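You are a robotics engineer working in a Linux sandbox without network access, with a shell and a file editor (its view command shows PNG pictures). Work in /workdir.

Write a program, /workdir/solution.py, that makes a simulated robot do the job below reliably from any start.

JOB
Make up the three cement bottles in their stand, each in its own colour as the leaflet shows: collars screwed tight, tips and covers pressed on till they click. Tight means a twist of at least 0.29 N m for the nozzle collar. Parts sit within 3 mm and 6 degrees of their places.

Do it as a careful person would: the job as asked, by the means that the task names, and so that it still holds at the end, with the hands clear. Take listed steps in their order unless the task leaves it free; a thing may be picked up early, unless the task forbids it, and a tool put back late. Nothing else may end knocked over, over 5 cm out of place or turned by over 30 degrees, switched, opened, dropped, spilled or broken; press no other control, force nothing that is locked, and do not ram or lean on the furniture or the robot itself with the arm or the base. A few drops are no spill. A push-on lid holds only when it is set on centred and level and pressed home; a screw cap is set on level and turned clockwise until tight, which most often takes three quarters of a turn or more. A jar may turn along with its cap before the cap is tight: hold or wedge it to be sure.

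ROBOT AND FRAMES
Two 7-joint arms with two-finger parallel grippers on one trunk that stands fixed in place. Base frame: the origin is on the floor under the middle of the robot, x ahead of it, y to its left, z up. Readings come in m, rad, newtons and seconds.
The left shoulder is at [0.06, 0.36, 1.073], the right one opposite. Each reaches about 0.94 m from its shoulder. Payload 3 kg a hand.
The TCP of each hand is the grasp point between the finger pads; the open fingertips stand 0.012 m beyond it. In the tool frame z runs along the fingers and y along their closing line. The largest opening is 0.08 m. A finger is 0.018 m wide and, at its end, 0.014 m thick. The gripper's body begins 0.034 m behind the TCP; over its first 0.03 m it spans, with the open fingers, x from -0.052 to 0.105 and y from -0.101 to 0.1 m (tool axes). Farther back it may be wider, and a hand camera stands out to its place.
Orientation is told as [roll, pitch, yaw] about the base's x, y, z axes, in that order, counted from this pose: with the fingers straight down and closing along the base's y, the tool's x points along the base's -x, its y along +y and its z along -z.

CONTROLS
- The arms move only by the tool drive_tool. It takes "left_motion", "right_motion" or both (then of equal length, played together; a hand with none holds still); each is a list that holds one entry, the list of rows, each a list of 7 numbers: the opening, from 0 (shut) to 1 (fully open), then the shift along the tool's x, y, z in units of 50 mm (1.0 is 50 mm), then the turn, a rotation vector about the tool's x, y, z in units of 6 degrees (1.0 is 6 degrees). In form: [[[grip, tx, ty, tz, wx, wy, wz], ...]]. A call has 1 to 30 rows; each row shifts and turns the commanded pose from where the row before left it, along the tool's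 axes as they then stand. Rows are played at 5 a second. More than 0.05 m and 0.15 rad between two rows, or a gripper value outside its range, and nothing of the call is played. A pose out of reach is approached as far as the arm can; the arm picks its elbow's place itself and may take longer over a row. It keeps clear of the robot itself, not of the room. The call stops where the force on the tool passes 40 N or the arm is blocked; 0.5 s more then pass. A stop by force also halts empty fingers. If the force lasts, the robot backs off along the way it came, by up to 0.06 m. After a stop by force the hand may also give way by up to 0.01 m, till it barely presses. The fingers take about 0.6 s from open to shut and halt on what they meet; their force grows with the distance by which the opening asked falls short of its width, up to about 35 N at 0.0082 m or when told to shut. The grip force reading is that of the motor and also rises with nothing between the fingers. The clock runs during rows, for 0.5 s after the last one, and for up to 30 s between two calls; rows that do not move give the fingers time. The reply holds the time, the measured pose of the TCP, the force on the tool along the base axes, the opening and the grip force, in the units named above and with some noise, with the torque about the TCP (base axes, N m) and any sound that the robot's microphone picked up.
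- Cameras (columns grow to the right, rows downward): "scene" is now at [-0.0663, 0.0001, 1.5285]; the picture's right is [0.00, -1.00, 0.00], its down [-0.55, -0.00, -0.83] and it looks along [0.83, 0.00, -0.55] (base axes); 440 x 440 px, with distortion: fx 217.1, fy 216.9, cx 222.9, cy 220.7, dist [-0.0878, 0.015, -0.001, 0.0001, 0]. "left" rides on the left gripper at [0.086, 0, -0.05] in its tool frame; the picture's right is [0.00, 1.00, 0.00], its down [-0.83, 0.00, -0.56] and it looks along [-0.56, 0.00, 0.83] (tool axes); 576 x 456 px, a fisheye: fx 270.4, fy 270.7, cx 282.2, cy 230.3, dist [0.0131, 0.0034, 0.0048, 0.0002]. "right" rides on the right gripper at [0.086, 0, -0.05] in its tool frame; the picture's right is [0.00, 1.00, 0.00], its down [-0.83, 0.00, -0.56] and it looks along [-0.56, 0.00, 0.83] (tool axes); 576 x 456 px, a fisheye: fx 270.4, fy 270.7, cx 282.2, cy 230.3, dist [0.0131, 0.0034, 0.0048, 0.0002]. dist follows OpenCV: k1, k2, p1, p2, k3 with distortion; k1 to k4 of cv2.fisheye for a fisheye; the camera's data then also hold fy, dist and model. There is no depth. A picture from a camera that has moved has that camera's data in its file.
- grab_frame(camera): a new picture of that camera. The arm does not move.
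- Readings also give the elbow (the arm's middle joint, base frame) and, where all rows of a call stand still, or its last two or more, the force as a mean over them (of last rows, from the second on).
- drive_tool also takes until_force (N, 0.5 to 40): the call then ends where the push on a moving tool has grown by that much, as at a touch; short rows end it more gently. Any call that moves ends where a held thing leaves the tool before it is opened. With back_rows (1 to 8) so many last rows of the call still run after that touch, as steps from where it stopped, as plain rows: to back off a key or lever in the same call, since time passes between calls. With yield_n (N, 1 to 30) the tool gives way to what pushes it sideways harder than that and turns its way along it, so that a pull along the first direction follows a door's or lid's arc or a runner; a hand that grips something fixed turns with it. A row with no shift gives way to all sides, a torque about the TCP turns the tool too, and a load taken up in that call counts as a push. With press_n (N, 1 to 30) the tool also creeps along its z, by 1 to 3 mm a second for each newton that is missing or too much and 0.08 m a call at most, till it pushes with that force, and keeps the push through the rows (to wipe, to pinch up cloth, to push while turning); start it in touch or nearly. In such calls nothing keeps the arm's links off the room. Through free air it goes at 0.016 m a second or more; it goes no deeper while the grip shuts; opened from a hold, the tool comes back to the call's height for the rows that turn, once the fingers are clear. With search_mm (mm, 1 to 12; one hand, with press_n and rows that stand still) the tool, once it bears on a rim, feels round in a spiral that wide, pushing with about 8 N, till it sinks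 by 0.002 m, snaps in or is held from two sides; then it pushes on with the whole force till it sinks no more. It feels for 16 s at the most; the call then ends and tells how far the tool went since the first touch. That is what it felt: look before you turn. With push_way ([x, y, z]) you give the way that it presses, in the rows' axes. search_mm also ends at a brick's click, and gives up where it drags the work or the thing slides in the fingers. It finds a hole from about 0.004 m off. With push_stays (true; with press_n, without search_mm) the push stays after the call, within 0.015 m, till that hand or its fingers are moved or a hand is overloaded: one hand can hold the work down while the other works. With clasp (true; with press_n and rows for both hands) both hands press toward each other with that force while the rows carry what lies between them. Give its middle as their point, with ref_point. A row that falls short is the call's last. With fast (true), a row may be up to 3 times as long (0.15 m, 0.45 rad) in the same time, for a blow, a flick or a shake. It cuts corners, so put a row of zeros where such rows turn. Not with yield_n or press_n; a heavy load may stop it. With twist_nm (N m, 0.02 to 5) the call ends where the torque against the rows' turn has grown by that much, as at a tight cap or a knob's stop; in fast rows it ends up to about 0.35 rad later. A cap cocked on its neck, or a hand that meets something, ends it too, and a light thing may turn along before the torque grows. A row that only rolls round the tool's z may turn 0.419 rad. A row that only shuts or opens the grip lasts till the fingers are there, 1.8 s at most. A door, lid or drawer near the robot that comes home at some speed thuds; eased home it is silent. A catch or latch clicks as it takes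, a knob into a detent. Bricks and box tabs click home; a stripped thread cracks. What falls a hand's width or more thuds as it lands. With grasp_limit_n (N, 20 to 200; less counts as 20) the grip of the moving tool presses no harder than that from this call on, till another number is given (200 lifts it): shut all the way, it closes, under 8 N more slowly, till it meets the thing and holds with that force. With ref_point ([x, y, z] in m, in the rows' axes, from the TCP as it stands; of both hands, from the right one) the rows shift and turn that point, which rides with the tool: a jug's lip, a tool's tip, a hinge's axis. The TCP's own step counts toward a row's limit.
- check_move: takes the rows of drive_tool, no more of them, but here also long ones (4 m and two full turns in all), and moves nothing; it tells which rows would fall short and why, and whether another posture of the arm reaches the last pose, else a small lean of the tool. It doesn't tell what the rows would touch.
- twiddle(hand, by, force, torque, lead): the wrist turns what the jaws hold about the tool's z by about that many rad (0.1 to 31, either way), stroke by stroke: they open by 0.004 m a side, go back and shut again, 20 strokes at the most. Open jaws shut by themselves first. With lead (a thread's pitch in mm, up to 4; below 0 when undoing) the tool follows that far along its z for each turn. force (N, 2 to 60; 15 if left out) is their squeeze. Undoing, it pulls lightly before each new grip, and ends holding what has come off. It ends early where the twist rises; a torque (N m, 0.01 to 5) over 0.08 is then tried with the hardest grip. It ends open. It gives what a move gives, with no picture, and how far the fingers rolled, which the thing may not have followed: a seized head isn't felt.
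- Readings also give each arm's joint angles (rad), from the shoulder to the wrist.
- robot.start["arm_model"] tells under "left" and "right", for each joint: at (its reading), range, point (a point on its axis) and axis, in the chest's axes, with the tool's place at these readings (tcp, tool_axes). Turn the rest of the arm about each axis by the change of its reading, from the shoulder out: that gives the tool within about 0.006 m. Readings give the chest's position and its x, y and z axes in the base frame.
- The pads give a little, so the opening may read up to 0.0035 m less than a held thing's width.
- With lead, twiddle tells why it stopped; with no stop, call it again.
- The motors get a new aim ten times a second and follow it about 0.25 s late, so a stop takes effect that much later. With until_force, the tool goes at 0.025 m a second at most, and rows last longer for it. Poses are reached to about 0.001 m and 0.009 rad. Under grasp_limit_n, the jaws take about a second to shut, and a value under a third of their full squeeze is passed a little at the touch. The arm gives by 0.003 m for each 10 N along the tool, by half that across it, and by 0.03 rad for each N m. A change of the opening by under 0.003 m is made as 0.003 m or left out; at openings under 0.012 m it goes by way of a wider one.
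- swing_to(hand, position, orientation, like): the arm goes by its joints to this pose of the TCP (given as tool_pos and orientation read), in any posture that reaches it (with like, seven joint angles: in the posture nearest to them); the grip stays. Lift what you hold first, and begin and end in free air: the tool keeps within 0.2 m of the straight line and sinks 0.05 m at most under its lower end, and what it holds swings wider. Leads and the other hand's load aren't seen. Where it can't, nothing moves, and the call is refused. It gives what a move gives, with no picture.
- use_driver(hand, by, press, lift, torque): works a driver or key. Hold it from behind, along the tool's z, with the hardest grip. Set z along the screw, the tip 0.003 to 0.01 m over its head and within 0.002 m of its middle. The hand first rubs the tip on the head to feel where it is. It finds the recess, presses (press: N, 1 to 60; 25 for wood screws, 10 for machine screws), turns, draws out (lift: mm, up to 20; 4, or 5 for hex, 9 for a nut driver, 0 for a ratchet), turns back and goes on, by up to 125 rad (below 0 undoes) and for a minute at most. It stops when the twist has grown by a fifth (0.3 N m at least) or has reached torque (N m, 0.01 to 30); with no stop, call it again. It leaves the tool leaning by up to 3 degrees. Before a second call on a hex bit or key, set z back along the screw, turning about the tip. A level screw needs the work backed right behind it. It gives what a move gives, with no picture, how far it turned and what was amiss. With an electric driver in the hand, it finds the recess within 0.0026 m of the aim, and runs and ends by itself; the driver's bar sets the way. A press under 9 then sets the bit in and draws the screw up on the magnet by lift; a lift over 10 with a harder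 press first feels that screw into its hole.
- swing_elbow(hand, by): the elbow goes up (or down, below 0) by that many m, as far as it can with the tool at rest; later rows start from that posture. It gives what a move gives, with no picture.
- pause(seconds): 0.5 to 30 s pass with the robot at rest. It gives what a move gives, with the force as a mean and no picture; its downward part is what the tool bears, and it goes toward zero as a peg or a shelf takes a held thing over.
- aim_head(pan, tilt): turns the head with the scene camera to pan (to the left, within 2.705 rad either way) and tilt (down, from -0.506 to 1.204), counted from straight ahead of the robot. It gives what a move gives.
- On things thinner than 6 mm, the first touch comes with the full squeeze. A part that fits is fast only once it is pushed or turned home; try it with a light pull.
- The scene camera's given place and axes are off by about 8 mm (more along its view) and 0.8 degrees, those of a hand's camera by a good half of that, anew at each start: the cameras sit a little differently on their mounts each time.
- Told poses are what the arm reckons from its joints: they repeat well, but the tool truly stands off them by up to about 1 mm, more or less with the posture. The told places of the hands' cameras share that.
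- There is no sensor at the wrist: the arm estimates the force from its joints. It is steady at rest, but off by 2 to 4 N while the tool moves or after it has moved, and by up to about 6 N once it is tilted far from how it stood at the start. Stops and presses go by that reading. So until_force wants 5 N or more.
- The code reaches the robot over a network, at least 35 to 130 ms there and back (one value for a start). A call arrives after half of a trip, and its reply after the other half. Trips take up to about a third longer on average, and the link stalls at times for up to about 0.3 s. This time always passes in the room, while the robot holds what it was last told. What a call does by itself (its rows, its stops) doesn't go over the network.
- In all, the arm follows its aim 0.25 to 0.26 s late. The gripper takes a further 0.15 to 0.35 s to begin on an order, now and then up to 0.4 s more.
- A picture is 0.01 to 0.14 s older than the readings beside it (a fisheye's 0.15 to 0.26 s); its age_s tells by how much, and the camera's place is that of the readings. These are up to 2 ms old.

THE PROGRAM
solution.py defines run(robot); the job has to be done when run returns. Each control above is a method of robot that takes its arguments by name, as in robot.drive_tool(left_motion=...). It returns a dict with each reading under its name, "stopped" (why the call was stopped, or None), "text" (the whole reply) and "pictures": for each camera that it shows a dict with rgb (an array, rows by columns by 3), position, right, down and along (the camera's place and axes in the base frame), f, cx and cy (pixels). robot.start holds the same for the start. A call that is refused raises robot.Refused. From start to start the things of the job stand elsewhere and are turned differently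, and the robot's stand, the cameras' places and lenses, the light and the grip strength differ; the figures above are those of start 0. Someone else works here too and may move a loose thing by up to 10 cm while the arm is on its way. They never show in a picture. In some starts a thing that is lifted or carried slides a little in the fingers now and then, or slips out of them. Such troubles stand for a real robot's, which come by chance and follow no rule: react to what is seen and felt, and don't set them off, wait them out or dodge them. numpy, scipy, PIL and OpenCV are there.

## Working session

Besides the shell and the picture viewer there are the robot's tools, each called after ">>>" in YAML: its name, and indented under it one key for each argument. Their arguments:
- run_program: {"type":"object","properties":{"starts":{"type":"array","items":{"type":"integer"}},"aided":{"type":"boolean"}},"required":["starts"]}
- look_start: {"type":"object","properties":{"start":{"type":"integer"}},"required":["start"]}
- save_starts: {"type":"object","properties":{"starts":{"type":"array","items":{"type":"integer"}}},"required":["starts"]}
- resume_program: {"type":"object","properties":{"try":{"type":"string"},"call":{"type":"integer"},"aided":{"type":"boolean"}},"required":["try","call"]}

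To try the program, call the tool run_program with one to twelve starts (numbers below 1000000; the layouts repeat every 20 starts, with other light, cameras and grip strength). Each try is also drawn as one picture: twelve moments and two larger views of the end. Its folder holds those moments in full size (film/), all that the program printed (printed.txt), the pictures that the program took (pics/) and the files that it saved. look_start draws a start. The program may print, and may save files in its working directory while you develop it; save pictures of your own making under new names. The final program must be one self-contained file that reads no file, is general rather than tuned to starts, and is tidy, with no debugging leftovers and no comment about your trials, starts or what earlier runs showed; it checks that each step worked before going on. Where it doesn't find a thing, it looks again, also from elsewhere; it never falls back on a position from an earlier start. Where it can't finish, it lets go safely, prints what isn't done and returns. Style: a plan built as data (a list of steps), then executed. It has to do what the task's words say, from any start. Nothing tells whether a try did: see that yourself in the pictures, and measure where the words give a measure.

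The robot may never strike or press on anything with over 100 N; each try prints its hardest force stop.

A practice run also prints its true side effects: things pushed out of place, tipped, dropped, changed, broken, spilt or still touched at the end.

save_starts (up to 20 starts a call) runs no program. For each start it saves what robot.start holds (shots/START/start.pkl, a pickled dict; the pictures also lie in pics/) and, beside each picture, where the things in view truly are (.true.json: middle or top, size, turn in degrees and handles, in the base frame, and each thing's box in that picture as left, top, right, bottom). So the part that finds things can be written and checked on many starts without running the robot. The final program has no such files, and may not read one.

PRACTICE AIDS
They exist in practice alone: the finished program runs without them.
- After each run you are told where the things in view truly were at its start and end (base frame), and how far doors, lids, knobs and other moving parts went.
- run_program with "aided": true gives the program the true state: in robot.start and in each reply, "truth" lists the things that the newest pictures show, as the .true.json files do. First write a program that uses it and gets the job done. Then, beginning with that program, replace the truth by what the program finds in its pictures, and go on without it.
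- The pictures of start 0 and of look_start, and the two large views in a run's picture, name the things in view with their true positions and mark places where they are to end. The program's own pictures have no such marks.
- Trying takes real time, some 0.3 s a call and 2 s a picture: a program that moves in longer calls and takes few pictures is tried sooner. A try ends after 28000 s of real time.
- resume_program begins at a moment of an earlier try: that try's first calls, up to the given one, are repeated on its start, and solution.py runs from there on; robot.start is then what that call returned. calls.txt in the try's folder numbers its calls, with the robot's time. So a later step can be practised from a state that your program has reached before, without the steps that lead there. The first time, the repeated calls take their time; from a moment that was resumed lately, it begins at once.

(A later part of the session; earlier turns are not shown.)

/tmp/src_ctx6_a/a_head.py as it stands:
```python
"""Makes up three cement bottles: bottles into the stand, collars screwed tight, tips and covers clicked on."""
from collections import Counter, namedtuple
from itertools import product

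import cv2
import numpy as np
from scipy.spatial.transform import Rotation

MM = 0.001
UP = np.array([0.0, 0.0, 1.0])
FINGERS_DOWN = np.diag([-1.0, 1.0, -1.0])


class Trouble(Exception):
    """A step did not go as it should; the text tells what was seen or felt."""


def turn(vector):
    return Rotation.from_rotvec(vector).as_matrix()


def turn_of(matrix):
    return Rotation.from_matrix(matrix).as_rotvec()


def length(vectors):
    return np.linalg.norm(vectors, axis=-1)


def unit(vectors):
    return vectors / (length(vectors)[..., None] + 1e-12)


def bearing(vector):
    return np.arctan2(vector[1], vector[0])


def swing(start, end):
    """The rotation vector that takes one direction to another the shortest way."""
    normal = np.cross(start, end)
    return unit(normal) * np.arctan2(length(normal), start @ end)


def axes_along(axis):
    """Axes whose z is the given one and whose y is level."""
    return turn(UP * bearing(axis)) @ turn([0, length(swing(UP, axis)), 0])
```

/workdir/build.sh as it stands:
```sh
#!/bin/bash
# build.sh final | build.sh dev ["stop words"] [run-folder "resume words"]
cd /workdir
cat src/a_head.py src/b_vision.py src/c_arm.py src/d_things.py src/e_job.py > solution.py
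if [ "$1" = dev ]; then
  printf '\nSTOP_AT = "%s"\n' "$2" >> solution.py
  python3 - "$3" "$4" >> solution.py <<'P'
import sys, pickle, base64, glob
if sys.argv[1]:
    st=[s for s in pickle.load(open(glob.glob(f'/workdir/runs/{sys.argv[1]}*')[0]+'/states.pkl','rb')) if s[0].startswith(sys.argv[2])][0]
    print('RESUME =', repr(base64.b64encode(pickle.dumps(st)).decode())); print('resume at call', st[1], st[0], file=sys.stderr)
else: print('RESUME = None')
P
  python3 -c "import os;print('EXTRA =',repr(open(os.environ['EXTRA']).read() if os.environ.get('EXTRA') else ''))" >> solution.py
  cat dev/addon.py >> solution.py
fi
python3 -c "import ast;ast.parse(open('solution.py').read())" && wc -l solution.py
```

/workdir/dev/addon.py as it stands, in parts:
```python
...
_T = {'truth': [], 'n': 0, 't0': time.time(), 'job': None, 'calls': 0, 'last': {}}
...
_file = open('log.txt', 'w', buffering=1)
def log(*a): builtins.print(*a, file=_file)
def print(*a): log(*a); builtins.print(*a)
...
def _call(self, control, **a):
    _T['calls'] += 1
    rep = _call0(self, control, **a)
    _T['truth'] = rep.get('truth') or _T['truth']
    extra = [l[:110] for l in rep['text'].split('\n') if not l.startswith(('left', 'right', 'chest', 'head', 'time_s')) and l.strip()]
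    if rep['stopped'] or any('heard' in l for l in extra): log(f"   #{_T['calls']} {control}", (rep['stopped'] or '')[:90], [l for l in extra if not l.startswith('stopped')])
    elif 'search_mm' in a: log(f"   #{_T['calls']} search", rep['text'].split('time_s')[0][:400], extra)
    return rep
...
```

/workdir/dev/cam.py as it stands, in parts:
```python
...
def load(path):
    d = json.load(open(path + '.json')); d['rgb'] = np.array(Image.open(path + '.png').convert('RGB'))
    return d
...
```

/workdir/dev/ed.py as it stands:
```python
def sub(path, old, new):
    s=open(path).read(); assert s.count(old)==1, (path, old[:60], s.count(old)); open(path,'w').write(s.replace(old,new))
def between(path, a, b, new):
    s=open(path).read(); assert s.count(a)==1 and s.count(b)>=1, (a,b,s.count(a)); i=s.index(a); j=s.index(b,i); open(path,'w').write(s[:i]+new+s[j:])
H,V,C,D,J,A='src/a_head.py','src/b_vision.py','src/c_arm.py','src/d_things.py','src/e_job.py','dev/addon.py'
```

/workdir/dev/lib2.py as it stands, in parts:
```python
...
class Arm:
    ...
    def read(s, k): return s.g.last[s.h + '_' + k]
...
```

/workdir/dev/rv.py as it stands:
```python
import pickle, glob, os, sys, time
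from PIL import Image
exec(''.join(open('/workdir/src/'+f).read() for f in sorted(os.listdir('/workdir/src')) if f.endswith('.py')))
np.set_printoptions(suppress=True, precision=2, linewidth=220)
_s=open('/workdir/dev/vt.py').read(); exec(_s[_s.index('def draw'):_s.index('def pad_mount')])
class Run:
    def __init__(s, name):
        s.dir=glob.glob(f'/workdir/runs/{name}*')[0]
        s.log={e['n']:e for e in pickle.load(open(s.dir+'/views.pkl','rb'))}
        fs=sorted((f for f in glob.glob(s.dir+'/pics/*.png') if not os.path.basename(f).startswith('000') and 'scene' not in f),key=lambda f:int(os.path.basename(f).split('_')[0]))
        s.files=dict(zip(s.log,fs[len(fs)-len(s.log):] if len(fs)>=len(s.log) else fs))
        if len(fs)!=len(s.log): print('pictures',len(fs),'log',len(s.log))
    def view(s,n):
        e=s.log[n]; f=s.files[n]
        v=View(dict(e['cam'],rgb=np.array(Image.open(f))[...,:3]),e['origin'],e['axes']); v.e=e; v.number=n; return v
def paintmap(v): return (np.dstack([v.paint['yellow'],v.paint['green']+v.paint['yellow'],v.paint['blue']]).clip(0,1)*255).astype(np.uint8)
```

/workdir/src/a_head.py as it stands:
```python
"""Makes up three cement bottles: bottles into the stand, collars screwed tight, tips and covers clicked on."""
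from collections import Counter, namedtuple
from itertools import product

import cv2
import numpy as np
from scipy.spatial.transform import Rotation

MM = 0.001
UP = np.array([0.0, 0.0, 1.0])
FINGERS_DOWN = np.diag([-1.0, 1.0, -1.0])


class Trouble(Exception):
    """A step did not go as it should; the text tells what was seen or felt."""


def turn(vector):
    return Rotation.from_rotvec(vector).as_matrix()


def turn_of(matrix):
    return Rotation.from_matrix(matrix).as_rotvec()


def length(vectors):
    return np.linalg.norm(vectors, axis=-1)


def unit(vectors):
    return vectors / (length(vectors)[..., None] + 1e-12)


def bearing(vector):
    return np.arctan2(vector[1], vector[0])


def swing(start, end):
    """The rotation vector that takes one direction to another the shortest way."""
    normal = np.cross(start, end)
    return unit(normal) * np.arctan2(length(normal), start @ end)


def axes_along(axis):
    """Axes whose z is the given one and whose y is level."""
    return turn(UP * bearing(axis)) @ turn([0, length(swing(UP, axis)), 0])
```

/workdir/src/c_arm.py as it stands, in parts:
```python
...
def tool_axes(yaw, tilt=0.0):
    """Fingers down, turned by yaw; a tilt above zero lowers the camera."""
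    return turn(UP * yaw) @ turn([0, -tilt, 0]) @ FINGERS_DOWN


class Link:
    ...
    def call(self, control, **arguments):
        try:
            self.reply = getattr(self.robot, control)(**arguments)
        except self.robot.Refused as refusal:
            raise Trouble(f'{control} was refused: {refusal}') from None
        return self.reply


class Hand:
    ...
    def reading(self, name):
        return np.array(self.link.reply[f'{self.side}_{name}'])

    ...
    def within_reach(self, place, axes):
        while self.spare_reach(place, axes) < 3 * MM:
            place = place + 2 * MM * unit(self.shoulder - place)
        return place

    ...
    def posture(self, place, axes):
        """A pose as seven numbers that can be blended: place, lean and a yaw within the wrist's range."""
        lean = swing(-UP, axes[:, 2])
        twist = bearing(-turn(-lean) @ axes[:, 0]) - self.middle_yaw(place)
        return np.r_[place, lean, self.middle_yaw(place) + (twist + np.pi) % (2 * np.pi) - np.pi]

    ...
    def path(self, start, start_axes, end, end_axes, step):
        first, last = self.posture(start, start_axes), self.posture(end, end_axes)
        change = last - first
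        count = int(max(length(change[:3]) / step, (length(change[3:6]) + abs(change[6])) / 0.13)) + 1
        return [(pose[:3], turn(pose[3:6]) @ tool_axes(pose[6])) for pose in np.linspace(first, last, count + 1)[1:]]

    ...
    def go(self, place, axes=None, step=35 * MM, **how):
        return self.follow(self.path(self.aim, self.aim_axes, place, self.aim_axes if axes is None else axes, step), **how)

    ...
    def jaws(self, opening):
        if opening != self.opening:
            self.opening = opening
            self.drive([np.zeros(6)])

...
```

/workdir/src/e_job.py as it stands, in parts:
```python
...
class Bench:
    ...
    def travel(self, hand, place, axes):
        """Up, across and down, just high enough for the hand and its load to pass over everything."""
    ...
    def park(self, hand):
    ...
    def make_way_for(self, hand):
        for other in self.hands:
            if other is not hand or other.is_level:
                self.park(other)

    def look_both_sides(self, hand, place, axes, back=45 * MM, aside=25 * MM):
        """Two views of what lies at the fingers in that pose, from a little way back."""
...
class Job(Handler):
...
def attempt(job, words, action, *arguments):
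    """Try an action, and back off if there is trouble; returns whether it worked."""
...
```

View /workdir/runs/033_start1/film.png

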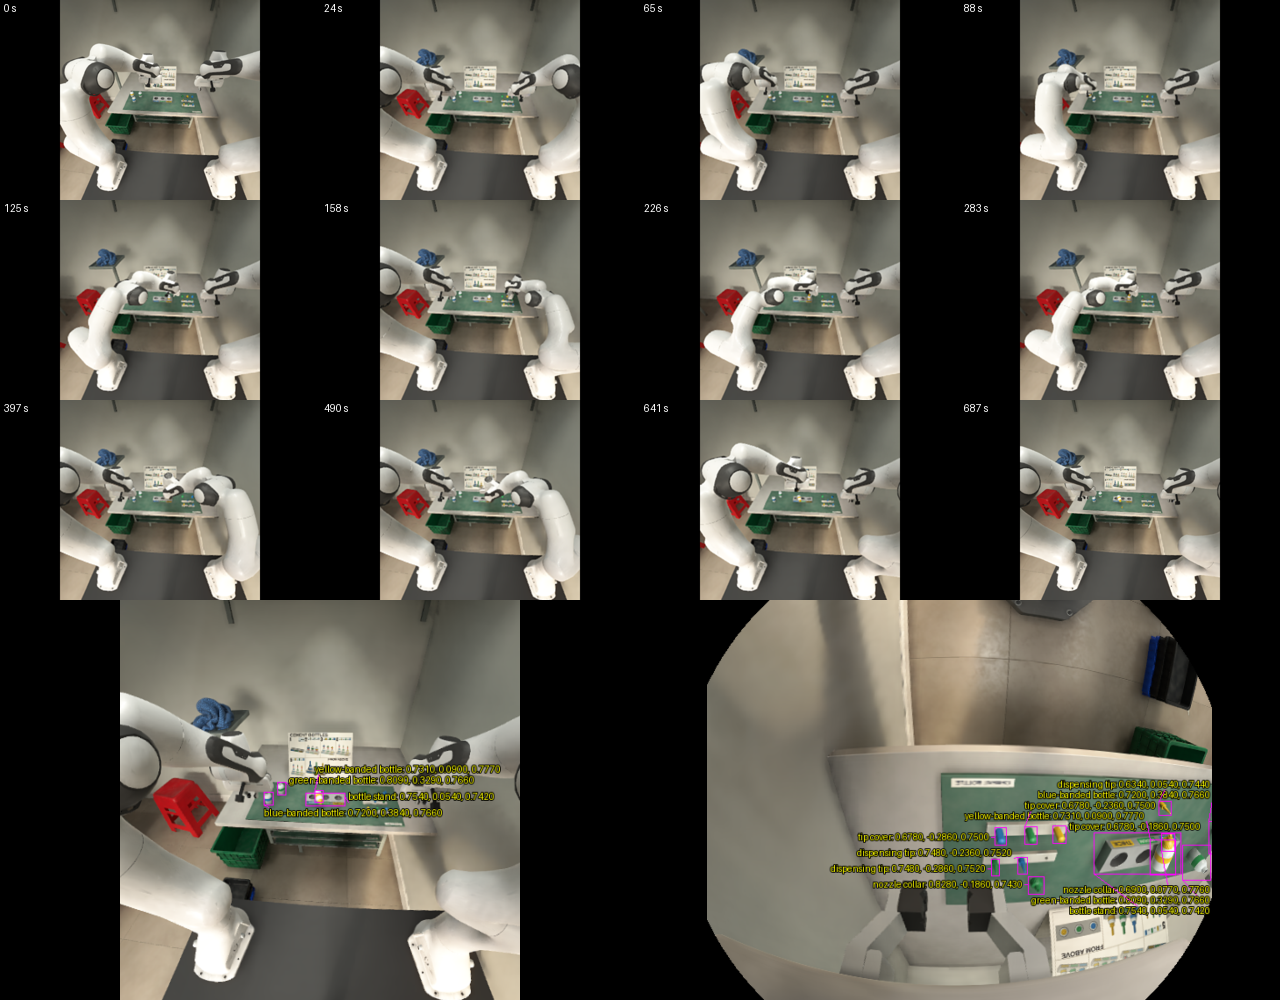

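```bash
cd /workdir && python3 - <<'E'
exec(open('dev/ed.py').read())
sub(A,"    extra = [l[:110]","""    for side in ('left', 'right'):
        if f'{side}_motion' in a or a.get('hand') == side:
            h = Hand.__new__(Hand); h.link, h.side, h.sign = self, side, 1 if side == 'left' else -1; h.shoulder = np.array([0.06, 0.36 * h.sign, 1.073])
            p = h.posture(h.place, h.axes)
            builtins.print(f"#{_T['calls']} {side} rows {len(a.get(side + '_motion', [[]])[0])} at {np.round(h.place / MM).astype(int).tolist()} yaw {np.degrees(p[6]):.0f} lean {np.round(np.degrees(p[3:5])).astype(int).tolist()} w {h.reading('width') / MM:.1f} q {np.round(h.reading('joint angles'), 2).tolist()} elbow {np.round(h.reading('elbow'), 2).tolist()} F {h.reading('contact_force')} {(rep['stopped'] or '')[:70]}", file=_trace)
    extra = [l[:110]""")
sub(A,"def log(*a):","_trace = open('trace.txt', 'w', buffering=1)\ndef log(*a):")
E
cat > dev/x_post.py <<'E'
def seq(job, _):
    hand = job.right
    spot = job.resting_places[4]
    job.make_way_for(hand)
    job.travel(hand, spot + 0.03 * UP, tool_axes(np.radians(150)))
    job.park(hand)
    job.travel(hand, spot + 0.03 * UP, tool_axes(np.radians(-30), 0.49))
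    axes = turn(UP * np.radians(120)) @ turn([0, 0.93, 0]) @ FINGERS_DOWN
    job.travel(hand, spot + 0.04 * UP, axes)
    hand.go(hand.aim + 0.04 * UP)
    job.park(hand)
    axes = tool_axes(np.radians(-30), 0.4)
    job.look_both_sides(hand, spot + 0.016 * UP, axes)
    job.park(hand)
def _run0(robot):
    job = Job(robot)
    Job.survey = lambda *a: None
    attempt(job, 'find', Job.find_things)
    attempt(job, 'seq', seq, None)
E
python3 - <<'E'
import sys; sys.path.insert(0,'/workdir/dev')
exec(open('/workdir/dev/rv.py').read())
r=Run('033_start0')
for n in r.log:
    e=r.log[n]
    if 395<n<460: print(n,e['side'],e['place'],e['tool'][:,2],e['tool'][:,0])
E
cd /workdir; EXTRA=dev/x_post.py ./build.sh dev ""
```

```text
400 right [0.62 0.04 0.78] [ 0.34 -0.19 -0.92] [-0.8   0.46 -0.39]
403 right [0.64 0.08 0.78] [ 0.34 -0.19 -0.92] [-0.8   0.46 -0.39]
408 right [0.61 0.07 0.79] [ 0.01  0.   -1.  ] [-0.34 -0.94 -0.  ]
411 right [0.66 0.05 0.79] [ 0. -0. -1.] [-0.34 -0.94  0.  ]
417 right [0.62 0.06 0.77] [ 0.41 -0.24 -0.88] [-0.76  0.44 -0.48]
437 left [0.52 0.1  0.89] [ 0.11 -0.01 -0.99] [-0.99  0.   -0.11]
440 left [0.52 0.02 0.89] [ 0.11 -0.01 -0.99] [-0.99  0.   -0.11]
450 right [0.61 0.05 0.78] [ 0.34 -0.19 -0.92] [-0.8   0.46 -0.39]
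453 right [0.63 0.09 0.78] [ 0.34 -0.19 -0.92] [-0.8   0.46 -0.39]
1491 solution.py
```

>>> run_program:
  starts: [0]
  aided: true

```text
start 0: the program ran to its end; ended at 56 s after 29 calls; force stops 1, the hardest at 40 N; side effects: none; picture: runs/034_start0/film.png
truly, at the start (base frame, m): blue-banded bottle middle [0.72, 0.385, 0.766], turned -90.0 degrees; green-banded bottle middle [0.81, 0.33, 0.766], turned -90.0 degrees; yellow-banded bottle middle [0.81, 0.435, 0.766], turned -90.0 degrees; nozzle collar middle [0.83, -0.305, 0.743], turned -90.0 degrees; dispensing tip middle [0.75, -0.235, 0.752], turned -90.0 degrees; tip cover middle [0.68, -0.285, 0.75], turned -90.0 degrees; nozzle collar middle [0.83, -0.185, 0.743], turned -90.0 degrees; dispensing tip middle [0.75, -0.285, 0.752], turned -90.0 degrees; tip cover middle [0.68, -0.235, 0.75], turned -90.0 degrees; nozzle collar middle [0.83, -0.245, 0.743], turned -90.0 degrees; dispensing tip middle [0.75, -0.185, 0.752], turned -90.0 degrees; tip cover middle [0.68, -0.185, 0.75], turned -90.0 degrees; bottle stand middle [0.755, 0.055, 0.742], turned -90.0 degrees; cement bottle board middle [0.75, 0.055, 0.73], turned -90.0 degrees
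truly, at the end (base frame, m): blue-banded bottle middle [0.72, 0.385, 0.766], turned -90.0 degrees; green-banded bottle middle [0.81, 0.33, 0.766], turned -90.0 degrees; yellow-banded bottle middle [0.81, 0.435, 0.766], turned -90.0 degrees; nozzle collar middle [0.83, -0.305, 0.743], turned -90.0 degrees; dispensing tip middle [0.75, -0.235, 0.752], turned -90.0 degrees; tip cover middle [0.68, -0.285, 0.75], turned -90.0 degrees; nozzle collar middle [0.83, -0.185, 0.743], turned -90.0 degrees; dispensing tip middle [0.75, -0.285, 0.752], turned -90.0 degrees; tip cover middle [0.68, -0.235, 0.75], turned -90.0 degrees; nozzle collar middle [0.83, -0.245, 0.743], turned -90.0 degrees; dispensing tip middle [0.75, -0.185, 0.752], turned -90.0 degrees; tip cover middle [0.68, -0.185, 0.75], turned -90.0 degrees; cement bottle board middle [0.75, 0.055, 0.73], turned -90.0 degrees; bottle stand middle [0.755, 0.055, 0.742], turned -90.0 degrees; leaflet middle [1.051, 0.056, 0.853], turned -87.0 degrees
seq: the right hand was stopped: stopped in row 6 (right hand): the force on the tool passed its limit at 40 N (the readings are from after the stop); the commanded pose is now the measured one
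```

```bash
cd /workdir && cat runs/034_start0/trace.txt | cut -c1-210; cat runs/034_start0/log.txt | cut -c1-200
```

```text
#1 left rows 5 at [520, 360, 1000] yaw -0 lean [0, 0] w 80.0 q [0.04, -0.17, -0.04, 2.46, -0.0, 0.85, 0.0] elbow [0.09, 0.36, 1.4] F [-1.7 -1.3  1.6] 
#4 right rows 2 at [520, -360, 1000] yaw 0 lean [0, 0] w 80.0 q [-0.03, -0.17, 0.03, 2.46, 0.01, 0.85, -0.01] elbow [0.09, -0.36, 1.4] F [ 0.9 -0.8  2.2] 
#7 left rows 6 at [600, 189, 1000] yaw -0 lean [0, 0] w 80.0 q [0.19, 0.14, 0.12, 2.09, -0.02, 0.92, 0.32] elbow [0.18, 0.33, 1.37] F [-2.   0.   0.8] 
#10 left rows 3 at [600, 90, 1000] yaw 0 lean [0, 0] w 80.0 q [0.29, 0.24, 0.18, 1.95, -0.06, 0.96, 0.5] elbow [0.2, 0.3, 1.36] F [-2.7  0.   2.9] 
#13 left rows 9 at [520, 360, 1000] yaw -0 lean [0, 0] w 80.0 q [0.04, -0.17, -0.04, 2.46, -0.0, 0.85, 0.0] elbow [0.09, 0.36, 1.4] F [-1.7 -2.2  1.5] 
#14 left rows 2 at [520, 360, 966] yaw 0 lean [0, 0] w 80.0 q [0.04, -0.11, -0.04, 2.49, -0.01, 0.76, 0.0] elbow [0.11, 0.36, 1.4] F [-1.6 -0.6  3. ] 
#15 right rows 21 at [636, 56, 1000] yaw 150 lean [0, 0] w 80.0 q [0.32, 0.61, 0.4, 1.44, -0.24, 1.15, -1.86] elbow [0.28, -0.25, 1.29] F [ 0.6 -1.8  0.1] 
#16 right rows 10 at [637, 57, 756] yaw 150 lean [0, 0] w 80.0 q [0.37, 0.98, 0.31, 1.45, -0.37, 0.77, -1.8] elbow [0.34, -0.22, 1.18] F [-0.4 -3.1  1.8] 
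#17 right rows 11 at [636, 56, 966] yaw 150 lean [0, 0] w 80.0 q [0.3, 0.64, 0.41, 1.47, -0.27, 1.09, -1.84] elbow [0.29, -0.25, 1.28] F [-0.5 -1.2 -1.1] 
#18 right rows 21 at [520, -360, 965] yaw 0 lean [0, 0] w 80.0 q [-0.02, -0.11, 0.02, 2.49, 0.01, 0.75, -0.01] elbow [0.11, -0.36, 1.4] F [ 2.1 -0.6  0.5] 
#19 right rows 13 at [636, 56, 966] yaw -30 lean [-14, -24] w 80.0 q [0.55, 0.55, 0.19, 1.63, -0.72, 0.94, 1.67] elbow [0.25, -0.22, 1.3] F [ 0.  -3.7  1.1] 
#20 right rows 9 at [636, 56, 756] yaw -30 lean [-14, -24] w 80.0 q [0.63, 0.92, 0.06, 1.55, -0.87, 0.68, 1.89] elbow [0.3, -0.18, 1.2] F [ 0.  -1.8  0.2] 
#21 right rows 2 at [636, 55, 785] yaw -30 lean [-14, -24] w 80.0 q [0.62, 0.85, 0.08, 1.58, -0.85, 0.7, 1.86] elbow [0.29, -0.18, 1.22] F [-0.4 -0.7  0.5] 
#22 right rows 25 at [637, 56, 785] yaw 120 lean [-46, -27] w 80.0 q [0.71, 1.15, 0.2, 1.1, -1.06, 1.46, -0.82] elbow [0.29, -0.14, 1.13] F [-1.8 -1.1 -1.2] 
#23 right rows 1 at [636, 56, 766] yaw 120 lean [-46, -27] w 80.0 q [0.72, 1.2, 0.2, 1.06, -1.06, 1.45, -0.81] elbow [0.29, -0.14, 1.11] F [-1.5 -1.7 -1. ] 
#24 right rows 2 at [637, 56, 806] yaw 120 lean [-46, -27] w 80.0 q [0.69, 1.11, 0.24, 1.13, -1.09, 1.49, -0.82] elbow [0.29, -0.14, 1.14] F [-4.  -1.3 -1.2] 
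#25 right rows 9 at [637, 55, 835] yaw 120 lean [-46, -27] w 80.0 q [0.68, 1.04, 0.24, 1.17, -1.08, 1.5, -0.84] elbow [0.29, -0.15, 1.16] F [-1.6 -2.6 -2.8] 
#26 right rows 24 at [519, -359, 835] yaw 0 lean [0, 0] w 80.0 q [-0.24, 0.22, 0.22, 2.53, -0.12, 0.4, 0.09] elbow [0.21, -0.38, 1.36] F [-1.7 -0.5  0.5] 
#27 right rows 12 at [609, 43, 835] yaw -30 lean [-12, -20] w 80.0 q [0.71, 0.68, -0.03, 1.76, -0.61, 0.66, 1.69] elbow [0.26, -0.19, 1.27] F [ 1.1 -2.4  0.2] 
#28 right rows 8 at [608, 43, 743] yaw -30 lean [-11, -20] w 79.6 q [0.74, 0.87, -0.08, 1.68, -0.65, 0.54, 1.77] elbow [0.28, -0.17, 1.21] F [-1.9 -1.2  3.8] stopped in row 6 (right hand): the force on the tool
#29 right rows 5 at [609, 43, 777] yaw -30 lean [-11, -20] w 80.0 q [0.73, 0.79, -0.06, 1.72, -0.63, 0.58, 1.74] elbow [0.27, -0.18, 1.24] F [-0.4 -1.9 -1.7] 
== #0 t=0 real 0 cpu 1: find
   #12 stand ok [756.6  56.1 753.5] yaw 0.2 m 1.00 [([0.755, 0.055, 0.742], -90.0)]
== #12 t=10 real 20 cpu 2: seq
   #28 drive_tool stopped in row 6 (right hand): the force on the tool passed its limit at 40 N (the reading ['stops so far: 1, the hardest at 40 N']
seq: the right hand was stopped: stopped in row 6 (right hand): the force on the tool passed its limit at 40 N (the readings are from after the stop); the commanded pose is now the measured one
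== #28 t=54 real 72 cpu 3: back off
```

```bash
cd /workdir && python3 - <<'E'
import pickle,glob,numpy as np
np.set_printoptions(suppress=True,precision=3)
s=pickle.load(open(sorted(glob.glob('shots/*/start.pkl'))[0],'rb'))
for side in ('left','right'):
    m=s['arm_model'][side]
    print(side, m.keys() if isinstance(m,dict) else type(m))
    for k,v in m.items():
        if isinstance(v,list) and isinstance(v[0],dict):
            for j in v: print('  ',j)
        else: print(k,v)
E
ls dev
```

```text
left dict_keys(['at', 'range', 'point', 'axis', 'slides', 'tcp', 'tool_axes'])
at [0.15656, 0.01361, 0.09338, 2.0923, -0.00157, 1.03603, 0.25063]
range [[-2.86234, 2.86234], [-1.72788, 1.72788], [-2.86234, 2.86234], [0.10472, 3.03687], [-2.86234, 2.86234], [-0.57596, 3.12414], [-3.64774, 2.07694]]
point [[0.06, 0.36, 0.0], [0.06, 0.36, 0.0], [0.0642, 0.3593, 0.316], [0.1442, 0.3389, 0.3149], [0.505, 0.2466, 0.19], [0.505, 0.2466, 0.19], [0.5902, 0.2248, 0.083]]
axis [[0.0, 0.0, -1.0], [0.1559, 0.9878, 0.0], [-0.0134, 0.0021, -0.9999], [0.2474, 0.9689, -0.0013], [-0.8333, 0.2134, 0.5099], [0.2482, 0.9687, 0.0001], [0.0004, -0.0002, 1.0]]
slides [False, False, False, False, False, False, False]
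tcp [0.5901, 0.2248, -0.017]
tool_axes [[-1.0, 0.0002, 0.0004], [0.0002, 1.0, 0.0002], [-0.0004, 0.0002, -1.0]]
right dict_keys(['at', 'range', 'point', 'axis', 'slides', 'tcp', 'tool_axes'])
at [-0.00332, -0.25237, 0.06859, 2.40786, 0.02094, 0.98629, 0.05131]
range [[-2.86234, 2.86234], [-1.72788, 1.72788], [-2.86234, 2.86234], [0.10472, 3.03687], [-2.86234, 2.86234], [-0.57596, 3.12414], [-3.64774, 2.07694]]
point [[0.06, -0.36, 0.0], [0.06, -0.36, 0.0], [-0.0189, -0.3597, 0.306], [0.0608, -0.3544, 0.3265], [0.4259, -0.3338, 0.1832], [0.4259, -0.3338, 0.1832], [0.5137, -0.3292, 0.0762]]
axis [[0.0, 0.0, 1.0], [0.0033, 1.0, 0.0], [-0.2496, 0.0008, 0.9683], [-0.063, 0.9979, -0.0171], [0.8325, 0.0431, -0.5523], [-0.0515, 0.9987, 0.0003], [-0.0006, 0.0003, -1.0]]
slides [False, False, False, False, False, False, False]
tcp [0.5137, -0.3292, -0.0238]
tool_axes [[-1.0, -0.0002, 0.0006], [-0.0002, 1.0, 0.0003], [-0.0006, 0.0003, -1.0]]
addon.py
ba.pkl
ba.py
cam.py
ed.py
kin.py
lib0.py
lib1.py
lib2.py
mont.py
one_colour.py
pad1.py
pad2.py
pad3.py
part1.py
part2.py
part3.py
plan_test.py
pushes.py
rv.py
search_all.py
short.sh
slides.py
vt.py
x_drop.py
x_drop2.py
x_post.py
x_short.py
```

```bash
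cd /workdir && cat > solution.py <<'E'
import numpy as np
from scipy.spatial.transform import Rotation
def run(robot):
    s=robot.start
    R=Rotation.from_euler('xyz',s['right_orientation']).as_matrix()@np.diag([-1,1,-1.])
    up=R.T@np.array([0,0,0.02])/0.05
    rows=[[1.0,*up,0,0,0]]*8
    print(robot.check_move(right_motion=[rows])['text'][:700])
    r=robot.drive_tool(right_motion=[rows]); print({k:v for k,v in r.items() if k not in('pictures','truth','text') and not k.startswith(('left','right'))}); print(r['text'][:1500])
    r=robot.drive_tool(left_motion=[[[1.0,0,0.5,0,0,0,0]]*4]); print(r['left_tool_pos'])
    r=robot.drive_tool(right_motion=[rows[:6]]); print(r['text'][:300], r['right_tool_pos'])
E
```

```text
(no output)
```

>>> resume_program:
  try: "034_start0"
  call: 24
  aided: true

```text
start 0: the program ran to its end; ended at 47 s after 4 calls; force stops 0; side effects: none; picture: runs/035_start0/film.png
truly, at the start (base frame, m): blue-banded bottle middle [0.72, 0.385, 0.766], turned -90.0 degrees; green-banded bottle middle [0.81, 0.33, 0.766], turned -90.0 degrees; yellow-banded bottle middle [0.81, 0.435, 0.766], turned -90.0 degrees; nozzle collar middle [0.83, -0.305, 0.743], turned -90.0 degrees; dispensing tip middle [0.75, -0.235, 0.752], turned -90.0 degrees; tip cover middle [0.68, -0.285, 0.75], turned -90.0 degrees; nozzle collar middle [0.83, -0.185, 0.743], turned -90.0 degrees; dispensing tip middle [0.75, -0.285, 0.752], turned -90.0 degrees; tip cover middle [0.68, -0.235, 0.75], turned -90.0 degrees; nozzle collar middle [0.83, -0.245, 0.743], turned -90.0 degrees; dispensing tip middle [0.75, -0.185, 0.752], turned -90.0 degrees; tip cover middle [0.68, -0.185, 0.75], turned -90.0 degrees; bottle stand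 middle [0.755, 0.055, 0.742], turned -90.0 degrees; cement bottle board middle [0.75, 0.055, 0.73], turned -90.0 degrees
truly, at the end (base frame, m): blue-banded bottle middle [0.72, 0.385, 0.766], turned -90.0 degrees; green-banded bottle middle [0.81, 0.33, 0.766], turned -90.0 degrees; yellow-banded bottle middle [0.81, 0.435, 0.766], turned -90.0 degrees; nozzle collar middle [0.83, -0.305, 0.743], turned -90.0 degrees; dispensing tip middle [0.75, -0.235, 0.752], turned -90.0 degrees; tip cover middle [0.68, -0.285, 0.75], turned -90.0 degrees; nozzle collar middle [0.83, -0.185, 0.743], turned -90.0 degrees; dispensing tip middle [0.75, -0.285, 0.752], turned -90.0 degrees; tip cover middle [0.68, -0.235, 0.75], turned -90.0 degrees; nozzle collar middle [0.83, -0.245, 0.743], turned -90.0 degrees; dispensing tip middle [0.75, -0.185, 0.752], turned -90.0 degrees; tip cover middle [0.68, -0.185, 0.75], turned -90.0 degrees; bottle stand middle [0.755, 0.055, 0.742], turned -90.0 degrees; cement bottle board middle [0.75, 0.055, 0.73], turned -90.0 degrees; leaflet middle [1.051, 0.056, 0.853], turned -87.0 degrees
right hand would fall short: row 2, 3, 4, 5, 6, 7, 8 (row 2: the arm would meet the other arm; short by 0.01 m and 0.0 rad; another posture of the arm reaches the last pose)
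{'stopped': None, 'time_s': 44.2, 'chest position': [0.0, -0.0001, 1.0729], 'chest axes': [[1.0, 0.0, 0.0], [0.0, 1.0, 0.0], [0.0, 0.0, 1.0]], 'head pan, tilt': [0.0, 0.583]}
time_s: 44.2
left_tool_pos: [0.52, 0.3598, 0.9656]
left_orientation: [0.0, 0.0, 0.0]
left_contact_force: [-1.9, -0.3, 1.4]
left_wrist_torque: [0.01, -0.13, -0.12]
left_width: 0.08
left_gripper_force: 0.1
left_joint angles: [0.04, -0.105, -0.04, 2.492, -0.005, 0.756, 0.005]
left_elbow: [0.1092, 0.3611, 1.3961]
right_tool_pos: [0.636, 0.0557, 0.8354]
right_orientation: [-0.002, 0.93, 2.093]
right_contact_force: [-1.6, -2.6, -2.4]
right_wrist_torque: [-0.39, -0.29, 0.35]
right_width: 0.08
right_gripper_force: 0.1
right_joint angles: [0.684, 1.045, 0.244, 1.169, -1.075, 1.504, -0.836]
right_elbow: [0.29, -0.146, 1.1619]
right hand out of reach, approached as far as the arm can: row 2 (row 2: the arm would meet the other arm; short by 0.01 m and 0.0 rad)
right joints allow a turn about the tool's z of: [2.967, -2.793]
chest position: [0.0, -0.0001, 1.0729]
chest axes: [[1.0, 0.0, 0.0], [0.0, 1.0, 0.0], [0.0, 0.0, 1.0]]
head pan, tilt: [0.0, 0.583]
[0.5196, 0.46, 0.9655]
time_s: 47.3
left_tool_pos: [0.5197, 0.4597, 0.9653]
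left_orientation: [0.0, 0.0, 0.0]
left_contact_force: [-0.3, -1.4, 1.2]
left_wrist_torque: [0.17, 0.13, -0.02]
left_width: 0.08
left_gripper_force: 0.1
left_joint angles: [-0.059, -0.077, -0.155, 2.459, -0.017, 0.759, -0.201]
left_elbow: [0.116, 0 [0.6364, 0.0561, 0.9555]
```

```bash
cd /workdir && python3 - <<'E'
exec(open('/workdir/dev/rv.py').read())
r=Run('033_start0')
for n in r.log:
    e=r.log[n]
    if 495<n<520: print(n,e['side'],np.round(e['place'],3).tolist(),e['tool'][:,2],e['tool'][:,0])
E
sed -n '500,517p' runs/033_start0/calls.txt; grep -h "forearm\|upper arm\|leant" runs/030*/printed.txt runs/031*/printed.txt runs/033*/log.txt | cut -c1-250 | head -20
```

```text
499 right [0.754, 0.102, 0.877] [ 0.36  0.16 -0.92] [-0.79 -0.47 -0.39]
502 right [0.73, 0.146, 0.875] [ 0.36  0.16 -0.92] [-0.79 -0.47 -0.39]
507 right [0.705, -0.304, 0.794] [-0.    0.4  -0.92] [ 0.   -0.92 -0.4 ]
513 right [0.655, -0.304, 0.796] [-0.    0.39 -0.92] [ 0.   -0.92 -0.39]
516 right [0.704, -0.304, 0.795] [-0.    0.39 -0.92] [ 0.   -0.92 -0.39]
500 640.6 s drive_tool
501 641.6 s pause
502 641.6 s grab_frame
503 643.3 s drive_tool
504 646.5 s drive_tool
505 647.8 s drive_tool
506 648.9 s pause
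507 648.9 s grab_frame
508 650.4 s drive_tool
509 652.0 s drive_tool
510 653.1 s drive_tool
511 654.1 s drive_tool
512 655.1 s pause
513 655.2 s grab_frame
514 656.4 s drive_tool
515 657.5 s pause
516 657.5 s grab_frame
517 659.0 s drive_tool
leans: the right hand was stopped: stopped in row 16 (right hand): the arm was blocked (forearm on something outside); the commanded pose is now the measured one
drop cover yellow: the right hand was stopped: stopped in row 3 (right hand): the arm was blocked (forearm on something outside); the commanded pose is now the measured one
drop cover green: the right hand was stopped: stopped in row 6 (right hand): the arm was blocked (forearm on something outside); the commanded pose is now the measured one
drop cover blue: the right hand was stopped: stopped in row 3 (right hand): the arm was blocked (forearm on something outside); the commanded pose is now the measured one
drop cover green: the right hand was stopped: stopped in row 14 (right hand): the arm was blocked (forearm on something outside); the commanded pose is now the measured one
drop tip blue: the right hand was stopped: stopped in row 2 (right hand): the arm was blocked (forearm on something outside); the commanded pose is now the measured one
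back off: the right hand was stopped: stopped in row 3 (right hand): the arm was blocked (forearm on something outside); the commanded pose is now the measured one
drop tip green: the right hand was stopped: stopped in row 2 (right hand): the arm was blocked (forearm on something outside); the commanded pose is now the measured one
drop cover green: the right hand was stopped: stopped in row 16 (right hand): the arm was blocked (forearm on something outside); the commanded pose is now the measured one
drop tip green: the right hand was stopped: stopped in row 3 (right hand): the arm was blocked (forearm on something outside); the commanded pose is now the measured one
drop cover green: the right hand was stopped: stopped in row 17 (right hand): the arm was blocked (forearm on something outside); the commanded pose is now the measured one
drop tip green: the right hand was stopped: stopped in row 17 (right hand): the arm was blocked (forearm on something outside); the commanded pose is now the measured one
drop tip green: the right hand was stopped: stopped in row 4 (right hand): the arm was blocked (forearm on something outside); the commanded pose is now the measured one
   #508 drive_tool stopped in row 3 (right hand): the arm was blocked; the commanded pose is now the measured ['the right forearm leant on something, up to 19 N', 'stops so far: 2, the hardest at 40 N']
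```

View /workdir/runs/033_start0/film/10_648s.png

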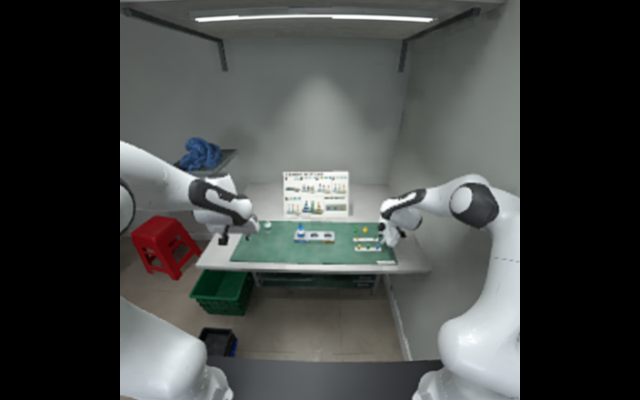

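```bash
cd /workdir && ls shots | head -30 | tr '\n' ' '; python3 - <<'E'
from PIL import Image
import glob
fs=[f'shots/{i}/pics/000_scene.png' for i in range(12)]
import os
fs=[f for f in fs if os.path.exists(f)]
print(len(fs))
W=Image.new('RGB',(440*4,440*3))
for i,f in enumerate(fs): W.paste(Image.open(f).convert('RGB'),(440*(i%4),440*(i//4)))
W.save('/tmp/scenes.png')
E
```

```text
0 1 10 11 12 13 14 15 16 17 18 19 2 3 4 5 6 7 8 9 12
```

View /tmp/scenes.png

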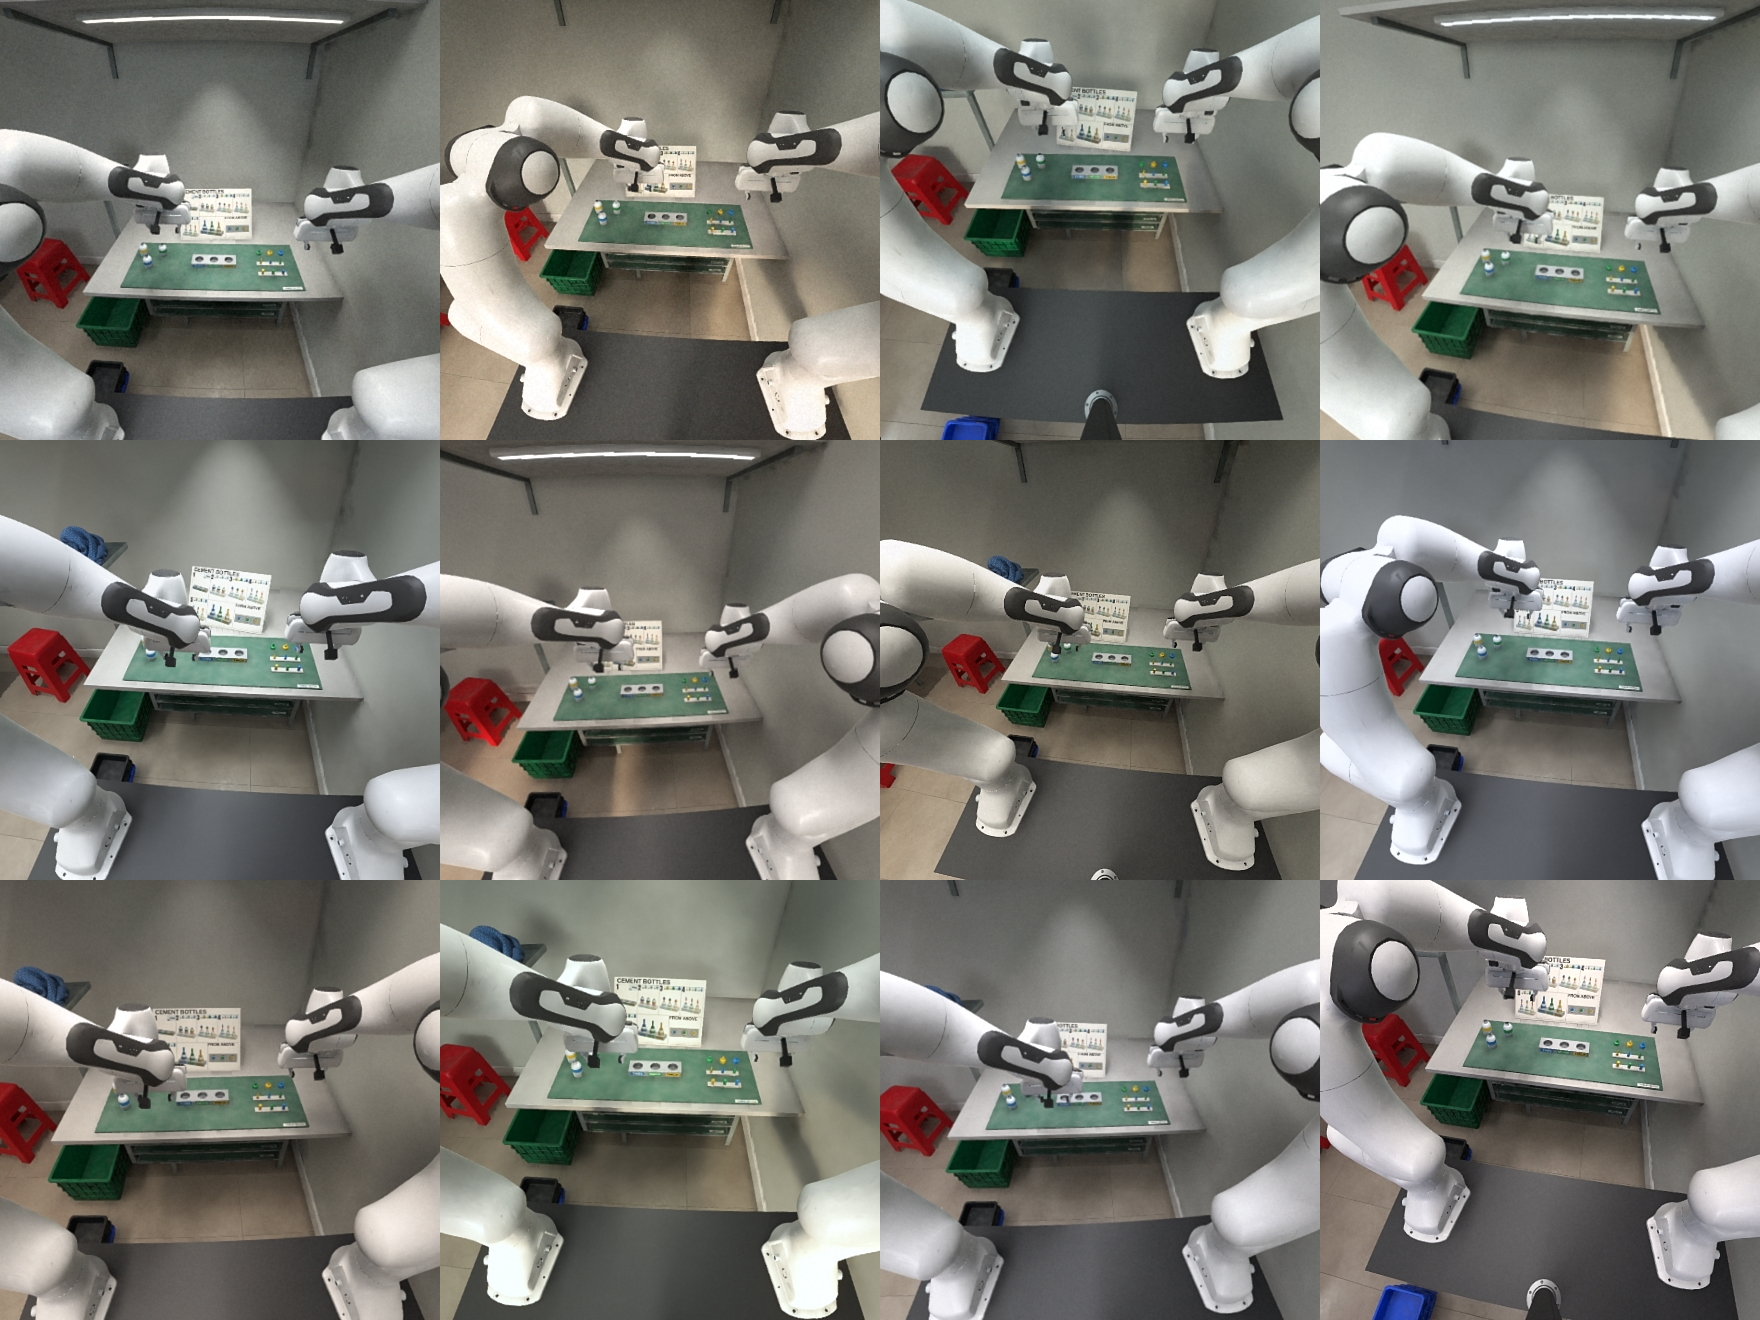

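```bash
cd /workdir && cat > dev/x_post.py <<'E'
def seq(job, _):
    hand = job.right
    job.make_way_for(hand); hand.jaws(0.033)
    cover = np.array([0.68, -0.285, 0.80]); tip = np.array([0.75, -0.235, 0.80]); top = np.array([0.755, 0.13, 0.85])
    def at(p, yaw, tilt=0.4):
        log('AT', p, yaw); builtins.print('AT', p, yaw, file=_trace)
        axes = tool_axes(np.radians(yaw), tilt)
        for side in (0.025, -0.025): job.travel(hand, hand.within_reach(p + axes @ [0, side, -0.02], axes), axes)
    at(tip, 90); at(top, 30); at(cover, 90); at(top, 60); at(cover, 90)
    job.link.call('swing_elbow', hand='right', by=0.1); hand.aim, hand.aim_axes = hand.place, hand.axes
    at(cover, 90)
    job.park(hand)
    at(np.array([0.635, 0.055, 0.78]), -30); at(top, 30); at(cover, 90)
    job.link.call('swing_elbow', hand='right', by=0.1); hand.aim, hand.aim_axes = hand.place, hand.axes
    at(cover, 90)
    job.park(hand)
def _run0(robot):
    job = Job(robot)
    Job.survey = lambda *a: None
    attempt(job, 'find', Job.find_things)
    attempt(job, 'seq', seq, None)
E
EXTRA=dev/x_post.py ./build.sh dev ""
```

```text
1491 solution.py
```

>>> run_program:
  starts: [0]
  aided: true

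```text
start 0: the program ran to its end; ended at 71 s after 43 calls; force stops 0; side effects: none; picture: runs/036_start0/film.png
truly, at the start (base frame, m): blue-banded bottle middle [0.72, 0.385, 0.766], turned -90.0 degrees; green-banded bottle middle [0.81, 0.33, 0.766], turned -90.0 degrees; yellow-banded bottle middle [0.81, 0.435, 0.766], turned -90.0 degrees; nozzle collar middle [0.83, -0.305, 0.743], turned -90.0 degrees; dispensing tip middle [0.75, -0.235, 0.752], turned -90.0 degrees; tip cover middle [0.68, -0.285, 0.75], turned -90.0 degrees; nozzle collar middle [0.83, -0.185, 0.743], turned -90.0 degrees; dispensing tip middle [0.75, -0.285, 0.752], turned -90.0 degrees; tip cover middle [0.68, -0.235, 0.75], turned -90.0 degrees; nozzle collar middle [0.83, -0.245, 0.743], turned -90.0 degrees; dispensing tip middle [0.75, -0.185, 0.752], turned -90.0 degrees; tip cover middle [0.68, -0.185, 0.75], turned -90.0 degrees; bottle stand middle [0.755, 0.055, 0.742], turned -90.0 degrees; cement bottle board middle [0.75, 0.055, 0.73], turned -90.0 degrees
truly, at the end (base frame, m): blue-banded bottle middle [0.72, 0.385, 0.766], turned -90.0 degrees; green-banded bottle middle [0.81, 0.33, 0.766], turned -90.0 degrees; yellow-banded bottle middle [0.81, 0.435, 0.766], turned -90.0 degrees; nozzle collar middle [0.83, -0.305, 0.743], turned -90.0 degrees; dispensing tip middle [0.75, -0.235, 0.752], turned -90.0 degrees; tip cover middle [0.68, -0.285, 0.75], turned -90.0 degrees; nozzle collar middle [0.83, -0.185, 0.743], turned -90.0 degrees; dispensing tip middle [0.75, -0.285, 0.752], turned -90.0 degrees; tip cover middle [0.68, -0.235, 0.75], turned -90.0 degrees; nozzle collar middle [0.83, -0.245, 0.743], turned -90.0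 degrees; dispensing tip middle [0.75, -0.185, 0.752], turned -90.0 degrees; tip cover middle [0.68, -0.185, 0.75], turned -90.0 degrees; bottle stand middle [0.755, 0.055, 0.742], turned -90.0 degrees; cement bottle board middle [0.75, 0.055, 0.73], turned -90.0 degrees; leaflet middle [1.051, 0.056, 0.853], turned -87.0 degrees
seq: the right hand was stopped: stopped in row 10 (right hand): the arm was blocked (forearm on something outside); the commanded pose is now the measured one
```

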